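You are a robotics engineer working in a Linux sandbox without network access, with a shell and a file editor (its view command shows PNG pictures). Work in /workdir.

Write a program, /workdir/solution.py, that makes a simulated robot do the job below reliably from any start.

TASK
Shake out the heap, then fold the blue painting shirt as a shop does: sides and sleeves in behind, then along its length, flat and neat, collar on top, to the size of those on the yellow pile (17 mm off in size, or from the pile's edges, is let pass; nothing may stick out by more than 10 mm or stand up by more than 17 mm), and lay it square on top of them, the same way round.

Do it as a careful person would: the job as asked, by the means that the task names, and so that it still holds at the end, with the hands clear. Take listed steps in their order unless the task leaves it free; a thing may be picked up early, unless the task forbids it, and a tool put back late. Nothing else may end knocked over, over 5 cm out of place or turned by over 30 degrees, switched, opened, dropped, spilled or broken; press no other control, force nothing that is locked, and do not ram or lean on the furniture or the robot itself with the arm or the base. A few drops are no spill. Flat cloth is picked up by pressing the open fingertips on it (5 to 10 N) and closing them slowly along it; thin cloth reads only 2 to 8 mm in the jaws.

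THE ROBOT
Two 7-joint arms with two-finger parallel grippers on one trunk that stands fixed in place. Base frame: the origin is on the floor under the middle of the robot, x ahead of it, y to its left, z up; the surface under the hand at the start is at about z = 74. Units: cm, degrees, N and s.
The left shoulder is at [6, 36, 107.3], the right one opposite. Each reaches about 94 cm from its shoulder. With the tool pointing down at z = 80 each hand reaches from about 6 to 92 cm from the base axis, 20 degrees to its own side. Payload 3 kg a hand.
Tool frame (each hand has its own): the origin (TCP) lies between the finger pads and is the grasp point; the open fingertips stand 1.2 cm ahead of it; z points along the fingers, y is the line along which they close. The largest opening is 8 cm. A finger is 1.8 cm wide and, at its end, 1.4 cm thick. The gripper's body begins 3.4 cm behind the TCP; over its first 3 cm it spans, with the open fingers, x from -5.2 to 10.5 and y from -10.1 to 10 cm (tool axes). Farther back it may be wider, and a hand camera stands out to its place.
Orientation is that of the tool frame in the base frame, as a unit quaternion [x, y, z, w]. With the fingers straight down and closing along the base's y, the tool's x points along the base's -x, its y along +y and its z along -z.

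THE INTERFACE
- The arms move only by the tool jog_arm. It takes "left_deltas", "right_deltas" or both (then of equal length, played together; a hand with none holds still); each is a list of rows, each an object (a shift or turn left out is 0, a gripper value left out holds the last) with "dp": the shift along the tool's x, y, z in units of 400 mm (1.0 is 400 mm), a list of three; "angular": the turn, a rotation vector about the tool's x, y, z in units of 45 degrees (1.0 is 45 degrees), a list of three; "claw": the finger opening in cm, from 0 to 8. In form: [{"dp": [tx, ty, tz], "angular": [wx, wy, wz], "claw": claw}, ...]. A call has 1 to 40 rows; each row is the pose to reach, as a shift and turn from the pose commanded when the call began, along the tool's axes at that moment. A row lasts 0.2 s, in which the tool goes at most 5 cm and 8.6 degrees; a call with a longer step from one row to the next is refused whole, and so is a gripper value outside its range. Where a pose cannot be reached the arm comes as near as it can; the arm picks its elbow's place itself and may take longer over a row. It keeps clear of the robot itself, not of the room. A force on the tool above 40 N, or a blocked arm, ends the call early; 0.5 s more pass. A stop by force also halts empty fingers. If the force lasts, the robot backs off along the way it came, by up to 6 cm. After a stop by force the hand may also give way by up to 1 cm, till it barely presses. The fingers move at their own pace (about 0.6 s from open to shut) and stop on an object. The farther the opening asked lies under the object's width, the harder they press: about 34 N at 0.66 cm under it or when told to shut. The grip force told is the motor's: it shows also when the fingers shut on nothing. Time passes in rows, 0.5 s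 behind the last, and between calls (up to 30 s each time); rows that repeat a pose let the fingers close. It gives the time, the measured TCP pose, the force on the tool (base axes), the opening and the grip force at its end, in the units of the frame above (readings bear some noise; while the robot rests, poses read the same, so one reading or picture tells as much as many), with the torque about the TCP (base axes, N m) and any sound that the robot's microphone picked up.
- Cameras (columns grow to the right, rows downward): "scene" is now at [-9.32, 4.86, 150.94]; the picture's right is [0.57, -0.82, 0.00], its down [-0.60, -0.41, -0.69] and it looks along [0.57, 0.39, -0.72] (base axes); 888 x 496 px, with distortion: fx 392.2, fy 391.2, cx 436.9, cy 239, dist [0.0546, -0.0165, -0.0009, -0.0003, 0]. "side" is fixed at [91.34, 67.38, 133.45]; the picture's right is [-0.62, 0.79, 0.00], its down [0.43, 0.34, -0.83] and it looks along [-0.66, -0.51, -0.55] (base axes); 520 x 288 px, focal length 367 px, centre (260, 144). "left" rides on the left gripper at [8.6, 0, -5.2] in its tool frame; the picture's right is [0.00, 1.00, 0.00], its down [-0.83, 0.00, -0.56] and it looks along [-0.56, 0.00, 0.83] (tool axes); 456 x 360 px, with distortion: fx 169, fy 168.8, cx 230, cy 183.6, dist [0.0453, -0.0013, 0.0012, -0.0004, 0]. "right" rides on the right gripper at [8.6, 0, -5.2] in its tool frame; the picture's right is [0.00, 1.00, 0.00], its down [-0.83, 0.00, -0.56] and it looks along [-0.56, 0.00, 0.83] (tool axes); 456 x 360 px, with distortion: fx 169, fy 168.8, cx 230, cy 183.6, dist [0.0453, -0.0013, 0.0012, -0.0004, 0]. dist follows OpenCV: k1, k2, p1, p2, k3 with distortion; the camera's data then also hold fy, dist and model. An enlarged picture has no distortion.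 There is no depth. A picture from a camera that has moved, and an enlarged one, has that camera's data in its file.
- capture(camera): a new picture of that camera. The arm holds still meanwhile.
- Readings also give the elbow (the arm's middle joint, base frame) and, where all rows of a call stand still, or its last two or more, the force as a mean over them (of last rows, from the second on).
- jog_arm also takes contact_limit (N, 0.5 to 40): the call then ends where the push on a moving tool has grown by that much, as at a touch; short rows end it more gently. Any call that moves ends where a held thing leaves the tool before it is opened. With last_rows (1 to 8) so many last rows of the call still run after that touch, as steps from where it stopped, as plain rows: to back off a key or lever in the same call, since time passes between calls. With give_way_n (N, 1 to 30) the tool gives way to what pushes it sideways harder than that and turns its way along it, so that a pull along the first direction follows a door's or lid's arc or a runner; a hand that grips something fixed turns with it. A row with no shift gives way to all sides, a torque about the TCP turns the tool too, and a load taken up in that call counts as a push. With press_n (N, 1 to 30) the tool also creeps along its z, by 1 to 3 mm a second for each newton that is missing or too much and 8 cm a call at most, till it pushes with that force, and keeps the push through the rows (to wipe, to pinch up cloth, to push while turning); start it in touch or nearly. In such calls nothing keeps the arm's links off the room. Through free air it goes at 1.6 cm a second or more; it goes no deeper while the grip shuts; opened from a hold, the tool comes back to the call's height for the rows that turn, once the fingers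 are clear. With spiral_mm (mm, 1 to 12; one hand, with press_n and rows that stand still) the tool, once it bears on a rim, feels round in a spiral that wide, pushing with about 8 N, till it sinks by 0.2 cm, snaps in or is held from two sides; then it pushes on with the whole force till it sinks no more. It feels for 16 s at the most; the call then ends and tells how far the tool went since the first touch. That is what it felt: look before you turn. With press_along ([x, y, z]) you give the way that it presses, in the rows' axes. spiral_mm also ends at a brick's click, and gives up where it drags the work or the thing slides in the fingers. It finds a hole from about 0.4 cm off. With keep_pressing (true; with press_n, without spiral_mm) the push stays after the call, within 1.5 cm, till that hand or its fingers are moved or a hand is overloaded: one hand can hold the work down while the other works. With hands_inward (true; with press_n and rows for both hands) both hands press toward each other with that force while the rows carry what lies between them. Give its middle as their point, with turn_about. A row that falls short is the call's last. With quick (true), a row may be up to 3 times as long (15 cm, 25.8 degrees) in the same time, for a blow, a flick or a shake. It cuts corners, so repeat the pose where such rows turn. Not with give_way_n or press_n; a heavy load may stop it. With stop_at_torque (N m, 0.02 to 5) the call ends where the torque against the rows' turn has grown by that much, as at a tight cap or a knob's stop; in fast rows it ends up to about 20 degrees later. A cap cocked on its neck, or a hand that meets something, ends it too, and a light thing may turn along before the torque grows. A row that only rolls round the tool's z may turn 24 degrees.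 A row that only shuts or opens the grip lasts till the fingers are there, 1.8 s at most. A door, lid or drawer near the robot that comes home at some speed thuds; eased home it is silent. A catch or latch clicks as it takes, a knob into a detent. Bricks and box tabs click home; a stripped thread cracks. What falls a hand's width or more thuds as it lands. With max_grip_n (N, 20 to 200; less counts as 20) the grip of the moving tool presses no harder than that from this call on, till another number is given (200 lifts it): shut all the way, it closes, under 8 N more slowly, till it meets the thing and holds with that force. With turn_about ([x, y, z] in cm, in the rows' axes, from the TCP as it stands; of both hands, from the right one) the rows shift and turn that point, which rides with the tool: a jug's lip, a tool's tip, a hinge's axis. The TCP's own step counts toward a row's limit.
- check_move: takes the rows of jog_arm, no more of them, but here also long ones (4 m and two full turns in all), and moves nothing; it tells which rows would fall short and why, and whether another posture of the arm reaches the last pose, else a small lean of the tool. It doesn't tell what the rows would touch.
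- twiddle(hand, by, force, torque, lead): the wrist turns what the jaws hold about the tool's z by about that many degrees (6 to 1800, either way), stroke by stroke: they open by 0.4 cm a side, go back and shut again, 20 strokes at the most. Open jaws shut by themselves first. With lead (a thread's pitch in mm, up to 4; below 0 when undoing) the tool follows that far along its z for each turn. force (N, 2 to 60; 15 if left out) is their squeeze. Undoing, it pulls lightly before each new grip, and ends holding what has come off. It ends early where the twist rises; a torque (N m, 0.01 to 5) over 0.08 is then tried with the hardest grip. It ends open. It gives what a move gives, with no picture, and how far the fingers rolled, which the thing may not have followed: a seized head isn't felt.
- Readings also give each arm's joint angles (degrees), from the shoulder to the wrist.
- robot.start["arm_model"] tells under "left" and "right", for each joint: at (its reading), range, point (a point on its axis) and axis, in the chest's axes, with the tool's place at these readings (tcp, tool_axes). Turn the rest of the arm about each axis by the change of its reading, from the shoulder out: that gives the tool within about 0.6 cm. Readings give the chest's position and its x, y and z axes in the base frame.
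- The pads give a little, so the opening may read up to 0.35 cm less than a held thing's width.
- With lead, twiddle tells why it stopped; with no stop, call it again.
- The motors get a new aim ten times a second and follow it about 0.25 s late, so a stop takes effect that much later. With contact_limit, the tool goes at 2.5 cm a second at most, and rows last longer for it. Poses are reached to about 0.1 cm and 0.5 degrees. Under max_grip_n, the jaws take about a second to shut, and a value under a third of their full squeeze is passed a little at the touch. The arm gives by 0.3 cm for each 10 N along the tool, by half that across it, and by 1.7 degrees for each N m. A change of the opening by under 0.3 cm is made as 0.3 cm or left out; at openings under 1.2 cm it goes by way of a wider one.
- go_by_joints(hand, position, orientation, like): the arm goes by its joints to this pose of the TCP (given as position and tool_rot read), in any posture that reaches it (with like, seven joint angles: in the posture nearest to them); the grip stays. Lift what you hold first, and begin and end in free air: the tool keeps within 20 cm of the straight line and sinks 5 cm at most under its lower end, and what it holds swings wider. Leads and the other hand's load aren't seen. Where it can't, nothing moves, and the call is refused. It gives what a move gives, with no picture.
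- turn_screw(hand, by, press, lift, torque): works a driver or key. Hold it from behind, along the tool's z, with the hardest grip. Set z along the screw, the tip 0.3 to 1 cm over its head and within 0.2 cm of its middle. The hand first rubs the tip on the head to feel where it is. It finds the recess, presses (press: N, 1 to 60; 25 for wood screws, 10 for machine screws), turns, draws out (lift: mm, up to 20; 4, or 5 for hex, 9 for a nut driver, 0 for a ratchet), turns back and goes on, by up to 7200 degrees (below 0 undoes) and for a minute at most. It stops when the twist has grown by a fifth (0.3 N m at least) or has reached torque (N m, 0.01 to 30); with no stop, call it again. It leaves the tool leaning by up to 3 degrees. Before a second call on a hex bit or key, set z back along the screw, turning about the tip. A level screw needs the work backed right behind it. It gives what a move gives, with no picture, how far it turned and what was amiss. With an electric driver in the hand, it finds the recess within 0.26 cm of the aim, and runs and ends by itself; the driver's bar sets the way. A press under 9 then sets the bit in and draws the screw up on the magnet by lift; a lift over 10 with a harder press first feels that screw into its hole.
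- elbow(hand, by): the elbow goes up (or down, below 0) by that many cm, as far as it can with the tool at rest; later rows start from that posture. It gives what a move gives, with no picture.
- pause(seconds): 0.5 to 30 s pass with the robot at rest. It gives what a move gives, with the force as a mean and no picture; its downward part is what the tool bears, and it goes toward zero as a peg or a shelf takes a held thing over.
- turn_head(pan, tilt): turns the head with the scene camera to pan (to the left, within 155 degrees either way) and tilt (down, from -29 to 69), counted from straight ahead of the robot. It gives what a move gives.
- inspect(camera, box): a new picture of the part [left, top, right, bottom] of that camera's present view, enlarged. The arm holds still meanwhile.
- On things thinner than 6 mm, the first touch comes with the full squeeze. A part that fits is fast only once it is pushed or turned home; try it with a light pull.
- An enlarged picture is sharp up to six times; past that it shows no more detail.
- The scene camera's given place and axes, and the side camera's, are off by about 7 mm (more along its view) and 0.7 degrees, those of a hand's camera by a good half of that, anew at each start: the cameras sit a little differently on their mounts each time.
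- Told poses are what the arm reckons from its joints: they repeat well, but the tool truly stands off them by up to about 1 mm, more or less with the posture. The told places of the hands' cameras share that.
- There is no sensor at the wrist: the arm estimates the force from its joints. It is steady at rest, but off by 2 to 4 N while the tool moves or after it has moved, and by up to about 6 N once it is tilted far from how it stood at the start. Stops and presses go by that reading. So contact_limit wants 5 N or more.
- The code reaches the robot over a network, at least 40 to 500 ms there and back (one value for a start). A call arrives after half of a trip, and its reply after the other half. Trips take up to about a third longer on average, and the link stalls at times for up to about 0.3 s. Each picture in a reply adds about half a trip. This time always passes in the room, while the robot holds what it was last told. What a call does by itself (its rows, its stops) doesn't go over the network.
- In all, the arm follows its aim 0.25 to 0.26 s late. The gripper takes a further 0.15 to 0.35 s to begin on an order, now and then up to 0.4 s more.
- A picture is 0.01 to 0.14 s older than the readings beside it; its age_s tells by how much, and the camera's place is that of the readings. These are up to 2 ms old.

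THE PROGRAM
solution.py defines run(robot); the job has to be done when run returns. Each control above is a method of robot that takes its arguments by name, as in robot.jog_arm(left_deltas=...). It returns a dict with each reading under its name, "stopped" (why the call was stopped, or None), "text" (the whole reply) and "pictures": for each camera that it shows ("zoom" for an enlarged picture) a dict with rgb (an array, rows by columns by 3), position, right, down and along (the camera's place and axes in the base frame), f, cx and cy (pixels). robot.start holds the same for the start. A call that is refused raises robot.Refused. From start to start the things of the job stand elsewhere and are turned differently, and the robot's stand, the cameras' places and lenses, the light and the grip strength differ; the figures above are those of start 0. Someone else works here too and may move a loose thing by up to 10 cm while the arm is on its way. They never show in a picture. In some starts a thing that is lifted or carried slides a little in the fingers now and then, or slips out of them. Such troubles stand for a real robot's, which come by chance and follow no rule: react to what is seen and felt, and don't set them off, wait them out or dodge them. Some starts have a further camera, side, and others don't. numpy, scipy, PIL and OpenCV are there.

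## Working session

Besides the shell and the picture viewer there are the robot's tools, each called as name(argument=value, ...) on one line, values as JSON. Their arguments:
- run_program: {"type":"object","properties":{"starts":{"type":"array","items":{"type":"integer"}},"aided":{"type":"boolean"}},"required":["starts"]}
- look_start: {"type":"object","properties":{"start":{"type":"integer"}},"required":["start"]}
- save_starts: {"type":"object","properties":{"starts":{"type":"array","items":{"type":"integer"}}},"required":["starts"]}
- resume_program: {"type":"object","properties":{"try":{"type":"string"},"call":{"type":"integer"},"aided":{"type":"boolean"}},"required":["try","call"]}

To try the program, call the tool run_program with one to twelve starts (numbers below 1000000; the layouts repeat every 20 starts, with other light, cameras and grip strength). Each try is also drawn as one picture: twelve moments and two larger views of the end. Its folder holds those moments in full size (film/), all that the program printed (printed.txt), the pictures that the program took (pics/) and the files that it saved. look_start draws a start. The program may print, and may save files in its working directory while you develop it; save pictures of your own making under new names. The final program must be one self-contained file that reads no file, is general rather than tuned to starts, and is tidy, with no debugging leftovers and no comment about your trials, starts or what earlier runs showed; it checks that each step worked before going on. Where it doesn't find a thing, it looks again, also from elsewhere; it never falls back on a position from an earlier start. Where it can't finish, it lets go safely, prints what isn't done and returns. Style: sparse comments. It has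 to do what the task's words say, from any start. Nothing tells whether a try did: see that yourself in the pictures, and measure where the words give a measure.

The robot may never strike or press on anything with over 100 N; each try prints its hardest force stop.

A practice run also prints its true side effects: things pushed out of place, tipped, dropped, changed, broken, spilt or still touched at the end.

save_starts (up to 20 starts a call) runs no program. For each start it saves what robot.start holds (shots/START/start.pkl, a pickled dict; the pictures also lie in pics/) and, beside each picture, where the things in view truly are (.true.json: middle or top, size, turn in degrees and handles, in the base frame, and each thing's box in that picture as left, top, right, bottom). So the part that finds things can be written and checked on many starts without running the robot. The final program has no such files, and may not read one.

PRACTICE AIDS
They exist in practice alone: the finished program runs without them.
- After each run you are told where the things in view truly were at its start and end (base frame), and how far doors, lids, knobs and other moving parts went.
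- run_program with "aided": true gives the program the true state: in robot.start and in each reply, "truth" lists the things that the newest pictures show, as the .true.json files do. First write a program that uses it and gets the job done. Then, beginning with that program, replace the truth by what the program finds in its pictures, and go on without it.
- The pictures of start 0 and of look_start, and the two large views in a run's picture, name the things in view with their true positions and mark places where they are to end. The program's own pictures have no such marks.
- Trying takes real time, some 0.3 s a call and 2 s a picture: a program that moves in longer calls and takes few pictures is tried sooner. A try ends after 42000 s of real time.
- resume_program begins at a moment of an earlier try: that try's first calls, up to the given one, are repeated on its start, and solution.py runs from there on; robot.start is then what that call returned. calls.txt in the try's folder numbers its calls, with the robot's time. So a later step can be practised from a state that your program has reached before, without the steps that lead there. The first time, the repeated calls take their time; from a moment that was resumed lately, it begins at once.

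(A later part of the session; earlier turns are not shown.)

run_program(starts=[21,26,33,57], aided=true)

```text
start 21: the program ran to its end; ended at 328 s after 101 calls; force stops 0; side effects: none; picture: runs/031_start21/film.png
truly, at the start (base frame, cm): blue painting shirt middle [58.4, 40.3, 77.0], its own corners (two of the hem, then the upper outer ends) [[51.3, 39.5, 74.2], [56.8, 40.1, 74.1], [62.0, 30.1, 74.1], [52.4, 47.8, 74.1]], the middle of its top edge [67.0, 37.6, 74.4], 20% lying open; folded yellow painting shirt middle [68.3, 8.8, 77.1], turned -86.0 degrees; folded yellow painting shirt middle [69.5, 9.4, 75.0], turned -89.0 degrees; orange paint pan middle [54.0, -19.5, 74.7], turned -89.0 degrees; teal paint pan middle [60.5, -19.5, 74.7], turned -86.0 degrees; brown paint pan middle [67.0, -19.5, 74.7], turned -92.0 degrees; beige paint pan middle [54.0, -24.7, 74.7], turned -87.0 degrees; pink paint pan middle [60.5, -24.7, 74.7], turned -93.0 degrees; purple paint pan middle [73.5, -19.5, 74.7], turned -89.0 degrees; yellow paint pan middle [67.0, -24.7, 74.7], turned -90.0 degrees
truly, at the end (base frame, cm): blue painting shirt middle [66.6, 8.3, 79.2], its own corners (two of the hem, then the upper outer ends) [[75.4, 14.2, 78.6], [72.5, 3.8, 78.7], [71.1, 10.5, 79.0], [73.0, 5.1, 79.0]], the middle of its top edge [78.3, 7.8, 78.3], 30% lying open; grey paint pan middle [60.5, -29.9, 74.7], turned -91.0 degrees; pink paint pan middle [60.5, -24.7, 74.7], turned -93.0 degrees; blue paint pan middle [54.0, -29.9, 74.7], turned -94.0 degrees; beige paint pan middle [54.0, -24.7, 74.7], turned -87.0 degrees; black paint pan middle [67.0, -29.9, 74.7], turned -88.0 degrees; yellow paint pan middle [67.0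, -24.7, 74.7], turned -90.0 degrees; teal paint pan middle [60.5, -19.5, 74.7], turned -86.0 degrees; orange paint pan middle [54.0, -19.5, 74.7], turned -89.0 degrees; folded yellow painting shirt middle [67.3, 7.1, 77.1], turned -93.0 degrees; brown paint pan middle [67.0, -19.5, 74.7], turned -92.0 degrees; red paint pan middle [73.5, -29.9, 74.7], turned -94.0 degrees; green paint pan middle [73.5, -24.7, 74.7], turned -87.0 degrees; folded yellow painting shirt middle [68.5, 7.5, 75.0], turned -94.0 degrees; purple paint pan middle [73.5, -19.5, 74.7], turned -89.0 degrees; keeper bar middle [54.0, -47.5, 75.3], turned -90.0 degrees
-1] q[34,-32,53] | r [60.0,-27.9,100.0] w8.01 F[1,2,0] q[-8,1,51] 
#89 t=295.5 r=4166 square_up/pat | l [64.9,2.0,84.1] w3.04 F[0,-1,0] q[21,-19,46] | r [59.9,-27.9,100.0] w8.01 F[-1,0,0] q[-8,1,51] 
#90 t=298.0 r=4203 square_up/pat | l [72.9,1.5,84.0] w3.04 F[-1,-1,0] q[20,-19,57] | r [59.9,-28.0,100.0] w8.01 F[0,1,0] q[-8,1,51] 
#91 t=300.8 r=4211 square_up/see_result/see_result/look | l [69.9,8.7,102.2] w8.01 F[0,-1,2] q[22,-8,97] | r [60.0,-28.0,99.9] w8.01 F[1,0,-2] q[-8,1,51] 
  #92 inspect left square_up/see_result/see_result/look
     truth corners=[[56.1,-0.2,79.8],[76.7,-2.9,78.8],[77.6,17.3,78.1],[56.9,16.8,79.6]] own_corners=[[75.4,13.8,78.6],[72.4,3.6,78.6],[71.0,10.2,79.1],[72.9,4.8,79.0]] neck=[78.2,7.5,78.3] top_z=80.8
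   beyond [-0.1  1.2  0.2  0.1]
#93 t=309.0 r=4269 square_up/nudge | l [73.0,19.6,85.2] w3.04 F[1,-1,0] q[33,-30,51] | r [60.0,-28.0,100.0] w8.01 F[-1,0,1] q[-8,1,52] 
#94 t=317.8 r=4377 square_up/pat | l [65.0,1.9,83.8] w3.04 F[0,0,0] q[19,-18,46] | r [60.0,-28.0,99.9] w8.01 F[0,0,0] q[-8,1,52] 
#95 t=320.1 r=4408 square_up/pat | l [72.9,1.6,84.1] w3.04 F[0,-1,0] q[17,-17,56] | r [60.0,-28.0,100.0] w8.01 F[-1,1,2] q[-8,1,52] 
#96 t=322.9 r=4414 square_up/see_result/see_result/look | l [70.0,8.6,102.1] w7.98 F[0,-1,2] q[20,-6,96] | r [60.0,-28.0,100.0] w8.01 F[1,0,1] q[-8,1,52] 
  #97 inspect left square_up/see_result/see_result/look
     truth corners=[[55.9,0.3,78.8],[76.7,-2.7,78.8],[77.7,17.5,77.8],[57.0,17.4,79.7]] own_corners=[[75.4,14.2,78.6],[72.5,3.8,78.7],[71.1,10.5,79.0],[73.0,5.1,79.0]] neck=[78.3,7.8,78.3] top_z=80.7
   beyond [-0.1  1.5  0.2 -0.2]
The folded shirt lies on the pile.
front 34.79999999999996 err [-0.28673479 -0.16081169] pile [67.19085055  7.12762805] -2.953003 22.894382796163463 19.391314152990578 77.89
#98 t=325.2 r=4420 stereo | l [72.0,5.7,102.3] w7.98 F[0,-2,1] q[18,-8,107] | r [60.0,-28.0,100.0] w8.01 F[0,-1,2] q[-8,0,51] 
  #99 inspect left stereo
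     truth corners=[[55.9,0.3,78.8],[76.7,-2.7,78.8],[77.7,17.5,77.8],[57.0,17.4,79.7]] own_corners=[[75.4,14.2,78.6],[72.5,3.8,78.7],[71.1,10.5,79.0],[73.0,5.1,79.0]] neck=[78.3,7.8,78.3] top_z=80.7
#100 t=327.1 r=4425 stereo | l [75.1,13.2,102.7] w7.98 F[0,0,1] q[16,-8,101] | r [60.0,-28.0,100.1] w8.01 F[0,1,1] q[-8,1,52] 
  #101 inspect left stereo
     truth corners=[[55.9,0.3,78.8],[76.7,-2.7,78.8],[77.7,17.5,77.8],[57.0,17.4,79.7]] own_corners=[[75.4,14.2,78.6],[72.5,3.8,78.7],[71.1,10.5,79.0],[73.0,5.1,79.0]] neck=[78.3,7.8,78.3] top_z=80.7

start 26: the program ran to its end; ended at 322 s after 98 calls; force stops 0; side effects: none; picture: runs/031_start26/film.png
truly, at the start (base frame, cm): blue painting shirt middle [56.6, 37.8, 77.0], its own corners (two of the hem, then the upper outer ends) [[63.7, 38.6, 74.2], [58.2, 37.9, 74.1], [53.0, 47.9, 74.1], [62.6, 30.2, 74.1]], the middle of its top edge [48.0, 40.4, 74.4], 20% lying open; folded yellow painting shirt middle [51.2, 1.7, 77.1], turned -101.0 degrees; folded yellow painting shirt middle [52.2, 1.5, 75.0], turned -104.0 degrees; orange paint pan middle [54.0, -19.5, 74.7], turned -89.0 degrees
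truly, at the end (base frame, cm): blue painting shirt middle [50.2, 2.4, 79.5], its own corners (two of the hem, then the upper outer ends) [[57.0, 5.7, 78.6], [56.8, -2.6, 78.4], [55.2, 2.9, 78.5], [56.7, -3.3, 79.2]], the middle of its top edge [61.3, 0.2, 78.3], 28% lying open; grey paint pan middle [60.5, -29.9, 74.7], turned -91.0 degrees; pink paint pan middle [60.5, -24.7, 74.7], turned -93.0 degrees; blue paint pan middle [54.0, -29.9, 74.7], turned -94.0 degrees; beige paint pan middle [54.0, -24.7, 74.7], turned -87.0 degrees; black paint pan middle [67.0, -29.9, 74.7], turned -88.0 degrees; yellow paint pan middle [67.0, -24.7, 74.7], turned -90.0 degrees; teal paint pan middle [60.5, -19.5, 74.7], turned -86.0 degrees; orange paint pan middle [54.0, -19.5, 74.7], turned -89.0 degrees; folded yellow painting shirt middle [51.2, 1.7, 77.1], turned -101.0 degrees; brown paint pan middle [67.0, -19.5, 74.7], turned -92.0 degrees; red paint pan middle [73.5, -29.9, 74.7], turned -94.0 degrees; green paint pan middle [73.5, -24.7, 74.7], turned -87.0 degrees; folded yellow painting shirt middle [52.2, 1.5, 75.0], turned -104.0 degrees; purple paint pan middle [73.5, -19.5, 74.7], turned -89.0 degrees; keeper bar middle [54.0, -47.5, 75.3], turned -90.0 degrees
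,17] 
  #83 snap scene
#84 t=289.0 r=3682 lay_on_pile | l [43.4,7.4,81.1] w0.74 F[1,-3,0] q[64,-144,32] | r [41.4,-1.2,81.1] w0.70 F[2,2,-3] q[-66,-35,-26] 
  #85 snap scene
#86 t=291.6 r=3767 lay_on_pile | l [39.4,8.4,90.0] w3.05 F[0,-3,0] q[87,-129,24] | r [37.4,-0.2,90.0] w3.00 F[1,2,-4] q[-85,-39,-10] 
  #87 snap scene
#88 t=297.3 r=3784 square_up/see_result/see_result/look | l [57.5,1.6,102.4] w8.00 F[-1,-1,0] q[60,-21,85] | r [59.8,-28.1,100.2] w8.00 F[1,1,-3] q[-125,-7,51] 
#89 t=302.1 r=3798 go_by_joints | l [57.5,1.6,102.3] w8.00 F[2,0,0] q[60,-21,85] | r [60.0,-28.1,100.0] w8.00 F[1,2,-1] q[2,0,51] 
  #90 inspect left square_up/see_result/see_result/look
     truth corners=[[39.4,-4.2,80.0],[59.2,-8.8,80.4],[63.1,8.4,79.5],[42.7,11.0,80.7]] own_corners=[[57.1,5.2,78.7],[56.6,-3.0,79.1],[55.4,2.4,78.5],[56.7,-3.5,79.9]] neck=[61.1,-0.1,78.3] top_z=82.6
   beyond [-0.2 -0.   0.1  0.3]
#91 t=312.0 r=4044 square_up/pat | l [56.0,-4.9,80.3] w3.00 F[1,-1,3] q[46,-48,48] | r [60.0,-28.1,100.0] w8.00 F[-1,0,-2] q[2,0,51] 
#92 t=313.3 r=4072 square_up/pat | l [56.0,-4.8,83.8] w3.00 F[2,-1,-1] q[48,-45,50] | r [60.0,-28.1,100.0] w8.00 F[0,0,-2] q[2,0,51] 
#93 t=315.6 r=4079 square_up/see_result/see_result/look | l [57.4,1.4,102.4] w7.98 F[2,-1,0] q[59,-20,86] | r [60.0,-28.0,100.0] w8.00 F[1,-1,0] q[2,0,51] 
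  #94 inspect left square_up/see_result/see_result/look
     truth corners=[[38.9,-3.6,79.3],[58.0,-8.9,79.6],[62.9,8.8,79.4],[42.5,12.2,79.4]] own_corners=[[57.0,5.7,78.6],[56.8,-2.6,78.4],[55.2,2.9,78.5],[56.7,-3.3,79.2]] neck=[61.3,0.2,78.3] top_z=81.7
   beyond [-0.2  0.5  0.3 -0.1]
The folded shirt lies on the pile.
front 34.79999999999996 err [ 0.20905552 -0.37024204] pile [51.08382954  1.57895244] -11.058472 22.851407698529783 18.985497810278666 77.92
#95 t=319.0 r=4087 stereo | l [59.2,-4.3,102.6] w7.98 F[0,0,0] q[55,-24,86] | r [60.0,-27.8,100.0] w8.00 F[0,1,-3] q[2,0,52] 
  #96 inspect left stereo
     truth corners=[[38.9,-3.6,79.3],[58.0,-8.9,79.6],[62.9,8.8,79.4],[42.5,12.2,79.4]] own_corners=[[57.0,5.7,78.6],[56.8,-2.6,78.4],[55.2,2.9,78.5],[56.7,-3.3,79.2]] neck=[61.3,0.2,78.3] top_z=81.7
#97 t=321.3 r=4094 stereo | l [59.0,7.6,102.6] w7.98 F[0,-2,-1] q[62,-21,80] | r [60.0,-28.0,100.0] w8.00 F[-1,2,-3] q[2,-1,52] 
  #98 inspect left stereo
     truth corners=[[38.9,-3.6,79.3],[58.0,-8.9,79.6],[62.9,8.8,79.4],[42.5,12.2,79.4]] own_corners=[[57.0,5.7,78.6],[56.8,-2.6,78.4],[55.2,2.9,78.5],[56.7,-3.3,79.2]] neck=[61.3,0.2,78.3] top_z=81.7

start 33: the program ran to its end; ended at 302 s after 103 calls; force stops 0; side effects: none; picture: runs/031_start33/film.png
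truly, at the start (base frame, cm): blue painting shirt middle [56.6, 37.8, 77.0], its own corners (two of the hem, then the upper outer ends) [[63.7, 38.6, 74.2], [58.2, 37.9, 74.1], [53.0, 47.9, 74.1], [62.6, 30.2, 74.1]], the middle of its top edge [48.0, 40.4, 74.4], 20% lying open; folded yellow painting shirt middle [66.2, 7.1, 77.1], turned -117.0 degrees; folded yellow painting shirt middle [67.1, 7.5, 75.0], turned -120.0 degrees; orange paint pan middle [54.0, -19.5, 74.7], turned -89.0 degrees
truly, at the end (base frame, cm): blue painting shirt middle [65.8, 8.1, 79.3], its own corners (two of the hem, then the upper outer ends) [[74.3, 9.8, 78.8], [68.6, -2.2, 78.7], [69.3, 7.0, 78.5], [70.3, 0.7, 78.9]], the middle of its top edge [76.9, 3.4, 78.2], 29% lying open; grey paint pan middle [60.5, -29.9, 74.7], turned -91.0 degrees; pink paint pan middle [60.5, -24.7, 74.7], turned -93.0 degrees; blue paint pan middle [54.0, -29.9, 74.7], turned -94.0 degrees; beige paint pan middle [54.0, -24.7, 74.7], turned -87.0 degrees; black paint pan middle [67.0, -29.9, 74.7], turned -88.0 degrees; yellow paint pan middle [67.0, -24.7, 74.7], turned -90.0 degrees; teal paint pan middle [60.5, -19.5, 74.7], turned -86.0 degrees; orange paint pan middle [54.0, -19.5, 74.7], turned -89.0 degrees; brown paint pan middle [67.0, -19.5, 74.7], turned -92.0 degrees; folded yellow painting shirt middle [66.2, 7.1, 77.1], turned -117.0 degrees; red paint pan middle [73.5, -29.9, 74.7], turned -94.0 degrees; green paint pan middle [73.5, -24.7, 74.7], turned -87.0 degrees; folded yellow painting shirt middle [67.1, 7.5, 75.0], turned -120.0 degrees; purple paint pan middle [73.5, -19.5, 74.7], turned -89.0 degrees; keeper bar middle [54.0, -47.5, 75.3], turned -90.0 degrees
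eck=[76.0,3.1,78.3] top_z=82.4
   beyond [0.1 0.5 0.2 0.6]
#91 t=273.2 r=3548 square_up/pat | l [69.3,-0.1,84.2] w2.95 F[1,0,2] q[21,-21,54] | r [60.0,-28.0,100.0] w7.97 F[-1,-1,-1] q[-40,4,51] 
#92 t=274.4 r=3566 square_up/pat | l [69.3,-0.2,84.1] w2.95 F[3,0,2] q[21,-20,53] | r [60.0,-28.0,100.0] w7.97 F[0,-2,-1] q[-40,4,51] 
#93 t=276.7 r=3574 square_up/see_result/see_result/look | l [70.0,8.3,102.4] w7.97 F[1,1,2] q[19,-6,97] | r [60.0,-28.0,100.0] w7.97 F[-3,-1,-2] q[-40,4,51] 
  #94 inspect left square_up/see_result/see_result/look
     truth corners=[[53.3,5.1,78.7],[73.5,-3.8,79.8],[79.7,12.5,77.4],[60.5,19.3,80.2]] own_corners=[[74.0,9.7,78.9],[68.3,-2.2,78.7],[69.3,6.9,78.5],[70.2,0.7,78.8]] neck=[76.8,3.3,78.3] top_z=81.5
   beyond [0.5 0.9 0.2 0.7]
#95 t=284.2 r=3637 square_up/nudge | l [77.1,15.9,85.3] w2.95 F[2,1,3] q[33,-32,59] | r [60.0,-28.0,100.0] w7.97 F[0,0,-1] q[-40,4,51] 
#96 t=292.8 r=3776 square_up/pat | l [62.1,3.4,84.2] w2.95 F[1,0,1] q[22,-20,43] | r [60.0,-28.0,99.9] w7.97 F[0,-2,-1] q[-40,5,52] 
#97 t=294.9 r=3825 square_up/pat | l [69.2,-0.2,84.2] w2.95 F[0,0,1] q[20,-19,53] | r [60.0,-28.0,99.9] w7.97 F[0,-1,-2] q[-40,5,52] 
#98 t=297.4 r=3844 square_up/see_result/see_result/look | l [70.0,8.5,102.3] w8.00 F[1,0,3] q[18,-5,97] | r [60.0,-28.0,100.0] w7.97 F[-1,0,-1] q[-40,4,52] 
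  #99 inspect left square_up/see_result/see_result/look
     truth corners=[[53.2,5.3,78.9],[73.6,-3.7,79.8],[80.2,11.4,78.4],[60.6,19.6,80.1]] own_corners=[[74.3,9.8,78.8],[68.6,-2.2,78.7],[69.3,7.0,78.5],[70.3,0.7,78.9]] neck=[76.9,3.4,78.2] top_z=81.1
   beyond [0.4 0.9 0.3 0.7]
The folded shirt lies on the pile.
front 34.599999999999966 err [-0.05023049  0.76514711] pile [66.30385496  7.2459161 ] -26.644165 22.975326591007516 19.080852136580695 78.1
#100 t=299.3 r=3852 stereo | l [71.9,5.2,102.5] w8.00 F[1,0,2] q[17,-7,108] | r [60.0,-28.0,100.0] w7.97 F[-1,1,-1] q[-40,4,52] 
  #101 inspect left stereo
     truth corners=[[53.2,5.3,78.9],[73.6,-3.7,79.8],[80.2,11.4,78.4],[60.6,19.6,80.1]] own_corners=[[74.3,9.8,78.8],[68.6,-2.2,78.7],[69.3,7.0,78.5],[70.3,0.7,78.9]] neck=[76.9,3.4,78.2] top_z=81.1
#102 t=301.6 r=3860 stereo | l [74.2,13.2,102.9] w8.00 F[0,0,1] q[15,-7,98] | r [60.0,-28.1,100.0] w7.97 F[-2,-1,-1] q[-40,4,51] 
  #103 inspect left stereo
     truth corners=[[53.2,5.3,78.9],[73.6,-3.7,79.8],[80.2,11.4,78.4],[60.6,19.6,80.1]] own_corners=[[74.3,9.8,78.8],[68.6,-2.2,78.7],[69.3,7.0,78.5],[70.3,0.7,78.9]] neck=[76.9,3.4,78.2] top_z=81.1

start 57: the program ran to its end; ended at 362 s after 97 calls; force stops 0; side effects: none; picture: runs/031_start57/film.png
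truly, at the start (base frame, cm): blue painting shirt middle [56.6, 37.8, 77.0], its own corners (two of the hem, then the upper outer ends) [[63.7, 38.6, 74.2], [58.2, 37.9, 74.1], [53.0, 47.9, 74.1], [62.6, 30.2, 74.1]], the middle of its top edge [48.0, 40.4, 74.4], 20% lying open; folded yellow painting shirt middle [62.8, 8.9, 77.1], turned -67.0 degrees; folded yellow painting shirt middle [63.6, 9.6, 75.0], turned -70.0 degrees; orange paint pan middle [54.0, -19.5, 74.7], turned -89.0 degrees
truly, at the end (base frame, cm): blue painting shirt middle [48.8, 47.2, 75.1], its own corners (two of the hem, then the upper outer ends) [[53.3, 50.4, 75.2], [45.1, 61.8, 74.1], [58.5, 61.1, 74.1], [40.9, 22.2, 75.4]], the middle of its top edge [52.2, 38.6, 74.9], 51% lying open; grey paint pan middle [60.5, -29.9, 74.7], turned -91.0 degrees; pink paint pan middle [60.5, -24.7, 74.7], turned -93.0 degrees; blue paint pan middle [54.0, -29.9, 74.7], turned -94.0 degrees; beige paint pan middle [54.0, -24.7, 74.7], turned -87.0 degrees; black paint pan middle [67.0, -29.9, 74.7], turned -88.0 degrees; yellow paint pan middle [67.0, -24.7, 74.7], turned -90.0 degrees; teal paint pan middle [60.5, -19.5, 74.7], turned -86.0 degrees; orange paint pan middle [54.0, -19.5, 74.7], turned -89.0 degrees; brown paint pan middle [67.0, -19.5, 74.7], turned -92.0 degrees; red paint pan middle [73.5, -29.9, 74.7], turned -94.0 degrees; green paint pan middle [73.5, -24.7, 74.7], turned -87.0 degrees; purple paint pan middle [73.5, -19.5, 74.7], turned -89.0 degrees; keeper bar middle [54.0, -47.5, 75.3], turned -90.0 degrees; folded yellow painting shirt middle [62.8, 8.9, 77.1], turned -67.0 degrees; walnut palette block middle [66.5, -47.5, 75.9], turned -90.0 degrees
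 8.5], [58.0, 63.0], 21)
#81 t=295.8 r=3952 spread/descend | l [46.9,69.5,76.2] w3.50 F[1,-1,0] q[-14,20,22] | r [41.3,23.1,76.5] w3.53 F[-1,-1,1] q[15,-18,40] 
#82 t=305.0 r=4131 spread/pinch | l [47.0,69.5,75.6] w0.36 F[0,-1,9] q[-13,21,21] | r [41.4,23.4,75.5] w0.36 F[0,1,8] q[15,-18,39] 
#83 t=311.7 r=4218 spread | l [67.8,64.9,117.7] w0.34 F[0,-1,0] q[-11,5,86] | r [59.8,19.2,118.0] w0.36 F[0,0,2] q[-11,8,75] 
#84 t=313.9 r=4248 spread/pull_taut | l [68.5,68.3,117.7] w0.34 F[0,-4,0] q[-12,6,90] | r [59.7,19.2,117.8] w0.36 F[0,2,0] q[-11,8,74] 
#85 t=316.4 r=4278 spread/shake | l [68.5,68.3,117.7] w0.34 F[1,-2,0] q[-11,6,90] | r [59.8,19.2,117.9] w0.36 F[0,1,0] q[-10,8,74] 
#86 t=322.2 r=4351 spread | l [39.8,69.3,77.2] w0.34 F[0,0,1] q[-9,12,16] | r [39.7,22.8,77.4] w0.36 F[-1,0,1] q[-9,13,20] 
#87 t=325.2 r=4381 spread/release | l [39.8,69.3,85.3] w4.03 F[0,0,0] q[-15,6,27] | r [39.8,22.8,85.4] w3.96 F[0,-1,0] q[-13,12,27] 
#88 t=328.9 r=4386 see_shirt/look | l [66.4,42.0,114.4] w7.99 F[0,1,1] q[2,-2,102] | r [59.8,-28.0,100.1] w7.94 F[0,1,0] q[-31,3,51] 
  #89 inspect left see_shirt/look
     truth corners=[[37.7,70.1,76.5],[39.2,22.3,75.1],[64.3,40.7,74.2],[47.8,70.9,74.6]] own_corners=[[38.7,23.8,75.0],[59.7,40.2,74.4],[46.8,71.1,74.7],[64.2,41.7,74.3]] neck=[50.9,63.6,74.5] top_z=76.8
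   area 841 spots 0 collar None loose (np.float64(15.5), False, [8.5, 8.5], [52.0, 67.0], 41)
#91 t=334.1 r=4400 trail/descend | l [62.9,41.1,77.0] w3.48 F[-1,0,1] q[-4,5,26] | r [59.9,-28.1,100.1] w7.94 F[0,-1,1] q[-31,3,51] 
#92 t=345.1 r=4651 trail/pinch | l [63.0,41.1,75.4] w0.34 F[-1,1,9] q[-3,6,24] | r [59.8,-28.1,100.0] w7.94 F[0,0,1] q[-31,3,51] 
#93 t=349.2 r=4706 trail | l [57.2,71.7,130.9] w0.29 F[1,0,0] q[-17,6,104] | r [59.9,-28.1,100.0] w7.94 F[0,0,1] q[-31,3,51] 
#94 t=353.2 r=4761 trail/shake | l [57.2,71.8,130.9] w0.29 F[0,0,0] q[-17,6,104] | r [59.9,-28.1,100.0] w7.94 F[0,-1,2] q[-31,3,51] 
#95 t=358.3 r=4845 trail | l [41.3,23.0,77.4] w0.31 F[0,1,0] q[10,3,30] | r [59.9,-28.0,100.1] w7.94 F[-1,0,1] q[-31,3,51] 
#96 t=360.5 r=4869 trail/release | l [41.3,23.0,85.5] w4.01 F[1,-1,-1] q[12,6,42] | r [59.9,-28.0,100.0] w7.94 F[0,0,0] q[-31,3,51] 
Not done: the shirt could not be laid out.
#97 t=362.0 r=4872  | l [41.3,23.0,96.0] w7.99 F[0,0,0] q[11,8,60] | r [59.9,-28.0,100.0] w7.94 F[-1,-1,0] q[-31,3,51] 
front 34.39999999999996 err [0.25398902 0.1830257 ] pile [62.63581742  8.76865001] 22.496796 23.29250223298442 19.551754142757993 78.00999999999999
```

```bash
cd /workdir; cat > src/lg.sh <<'E'
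#!/bin/bash
for r in "$@"; do echo == $r; grep -E "creases|area|beyond|Trying|Not done|lies on|CHECK|release|pinch |stopped|Error" /workdir/runs/$r/printed.txt | sed -E 's/ F\[[^]]*\] q\[[^]]*\]//g; s/np.float64//; s/ r=[0-9]+//' | cut -c1-170; done
E
chmod +x src/lg.sh; cat > src/keep.sh <<'E'
#!/bin/bash
for r in "$@"; do mkdir -p /workdir/keep/$r; cp -r /workdir/runs/$r/pics /workdir/keep/$r/kept; done
E
chmod +x src/keep.sh; src/keep.sh 031_start{21,26,33,57}; du -sh keep; src/lg.sh 031_start57 031_start21; cd src; python3 seq.py 'inspect.*(see_shirt)' 031_start57 031_start21
```

```text
27M	keep
== 031_start57
#12 t=28.6 survey/see_pile/feel_height | l [62.5,8.7,79.2] w3.00 | r [60.0,-28.0,100.0] w7.99 stopped in row 22 (left hand): the force on the tool changed by as much as w
   area 309 spots 6 collar None loose ((14.1), False, [4.25, 7.75], [47.0, 38.0], -172)
#18 t=50.0 trail/pinch | l [52.6,47.5,75.6] w0.31 | r [60.0,-28.0,100.0] w7.99 
#23 t=70.2 trail/release | l [41.7,22.9,85.4] w4.03 | r [60.0,-28.0,100.0] w7.99 
   area 570 spots 8 collar None loose ((29.7), False, [3.5, 8.5], [48.0, 63.0], -206)
#28 t=88.7 spread/pinch | l [52.3,66.8,75.4] w0.29 | r [40.5,21.4,75.6] w0.34 
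#33 t=109.4 spread/release | l [39.9,69.3,85.2] w3.98 | r [39.6,22.7,85.5] w4.03 
   area 1003 spots 11 collar 2.5 loose ((2.5), True, [8.5, 8.5], [63.0, 31.0], -44)
#38 t=127.0 lay_by_shoulders/pinch | l [68.0,43.6,75.5] w0.24 | r [54.4,28.0,75.5] w0.29 
#42 t=143.2 lay_by_shoulders/release | l [59.1,49.7,82.1] w4.03 | r [59.2,28.5,83.2] w3.98 
   area 910 spots 15 collar 3.0 loose ((3.0), True, [8.5, 8.5], [64.0, 37.0], 0)
#47 t=169.7 lay_by_shoulders/pinch | l [59.1,49.2,75.5] w0.24 | r [57.5,26.1,75.5] w0.41 
#51 t=183.9 lay_by_shoulders/release | l [59.5,50.2,82.2] w4.03 | r [56.1,26.2,82.2] w3.98 
   area 984 spots 14 collar 1.6 loose ((1.6), True, [8.5, 8.5], [63.0, 37.0], -8)
   creases 15
#56 t=204.3 tug/pinch | l [60.2,37.6,75.4] w0.31 | r [59.8,-28.1,100.0] w7.97 
#58 t=209.6 tug/release | l [79.5,37.7,81.4] w4.03 | r [59.8,-28.1,100.0] w7.97 
   area 1304 spots 15 collar 1.9 loose ((1.9), True, [8.5, 8.5], [82.0, 38.0], 1)
#63 t=234.2 spread/pinch | l [80.2,43.0,75.4] w0.43 | r [38.6,28.7,75.4] w0.36 
#68 t=253.2 spread/release | l [39.8,68.9,85.4] w4.01 | r [39.7,22.4,85.3] w4.06 
   area 859 spots 1 collar None loose None
#73 t=268.8 trail/pinch | l [61.2,35.6,75.4] w0.24 | r [59.9,-27.9,100.0] w7.99 
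#77 t=284.4 trail/release | l [41.6,23.1,85.2] w4.03 | r [59.9,-27.9,99.9] w7.99 
   area 650 spots 0 collar 7.0 loose ((7.0), False, [8.5, 8.5], [58.0, 63.0], 21)
#82 t=305.0 spread/pinch | l [47.0,69.5,75.6] w0.36 | r [41.4,23.4,75.5] w0.36 
#87 t=325.2 spread/release | l [39.8,69.3,85.3] w4.03 | r [39.8,22.8,85.4] w3.96 
   area 841 spots 0 collar None loose ((15.5), False, [8.5, 8.5], [52.0, 67.0], 41)
#92 t=345.1 trail/pinch | l [63.0,41.1,75.4] w0.34 | r [59.8,-28.1,100.0] w7.94 
#96 t=360.5 trail/release | l [41.3,23.0,85.5] w4.01 | r [59.9,-28.0,100.0] w7.94 
Not done: the shirt could not be laid out.
== 031_start21
#12 t=27.4 survey/see_pile/feel_height | l [68.0,8.6,79.1] w3.02 | r [60.0,-28.0,100.0] w8.01 stopped in row 23 (left hand): the force on the tool changed by as much as w
   area 292 spots 7 collar None loose ((20.1), False, [6.5, 8.5], [62.0, 46.0], 54)
#17 t=45.0 trail/pinch | l [62.4,30.6,75.6] w0.29 | r [60.0,-28.0,100.0] w8.01 
#21 t=60.8 trail/release | l [42.0,23.0,85.4] w3.95 | r [60.0,-28.0,100.0] w8.01 
   area 609 spots 12 collar None loose None
#26 t=78.4 spread/pinch | l [52.6,66.4,75.4] w0.34 | r [41.2,22.8,75.7] w0.34 
#31 t=96.9 spread/release | l [40.4,69.1,85.2] w4.03 | r [40.2,22.8,85.2] w4.00 
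   area 993 spots 11 collar 2.2 loose ((2.2), True, [8.5, 8.5], [61.0, 31.0], -43)
#36 t=115.2 lay_by_shoulders/pinch | l [66.4,43.3,75.5] w0.31 | r [53.0,28.0,75.6] w0.39 
#40 t=130.9 lay_by_shoulders/release | l [61.8,47.2,82.2] w3.98 | r [61.7,26.1,83.6] w3.98 
   area 949 spots 15 collar 2.0 loose ((2.0), True, [7.5, 8.5], [66.0, 34.0], -1)
#45 t=154.8 lay_by_shoulders/pinch | l [62.3,46.2,75.5] w0.29 | r [60.2,24.0,75.6] w0.29 
#49 t=169.0 lay_by_shoulders/release | l [62.1,47.4,82.2] w3.98 | r [59.4,24.4,82.1] w3.98 
   area 936 spots 15 collar 0.6 loose ((0.6), True, [8.5, 8.5], [66.0, 36.0], -6)
   creases 18
#54 t=188.0 tug/pinch | l [63.1,35.7,75.4] w0.31 | r [60.0,-27.8,100.1] w7.98 
#56 t=192.8 tug/release | l [78.9,36.0,81.4] w3.98 | r [60.0,-27.8,100.1] w7.98 
   area 1268 spots 14 collar 3.3 loose ((3.3), True, [8.5, 8.5], [81.0, 36.0], -2)
   area 1268 spots 15 collar 3.6 loose ((3.6), True, [8.5, 8.5], [81.0, 36.0], -2)
#63 t=209.0 fold_first_side/fold_behind/pinch | l [77.8,29.5,75.4] w0.42 | r [39.5,33.0,75.5] w0.39 
#65 t=217.2 fold_first_side/fold_behind/release | l [76.8,20.1,83.7] w3.51 | r [38.2,20.2,84.1] w3.48 
#70 t=230.8 fold_second_side/fold_behind/pinch | l [77.0,36.5,75.5] w0.34 | r [37.8,35.8,75.6] w0.49 
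#72 t=237.6 fold_second_side/fold_behind/release | l [77.2,40.0,83.8] w3.56 | r [37.9,38.8,84.0] w3.48 
#79 t=260.2 lay_on_pile/pinch | l [57.9,34.4,75.8] w0.65 | r [57.7,25.2,75.8] w0.73 
   beyond [-0.1  1.   0.1  0.3]
   beyond [-0.1  1.2  0.2  0.1]
   beyond [-0.1  1.5  0.2 -0.2]
The folded shirt lies on the pile.
```

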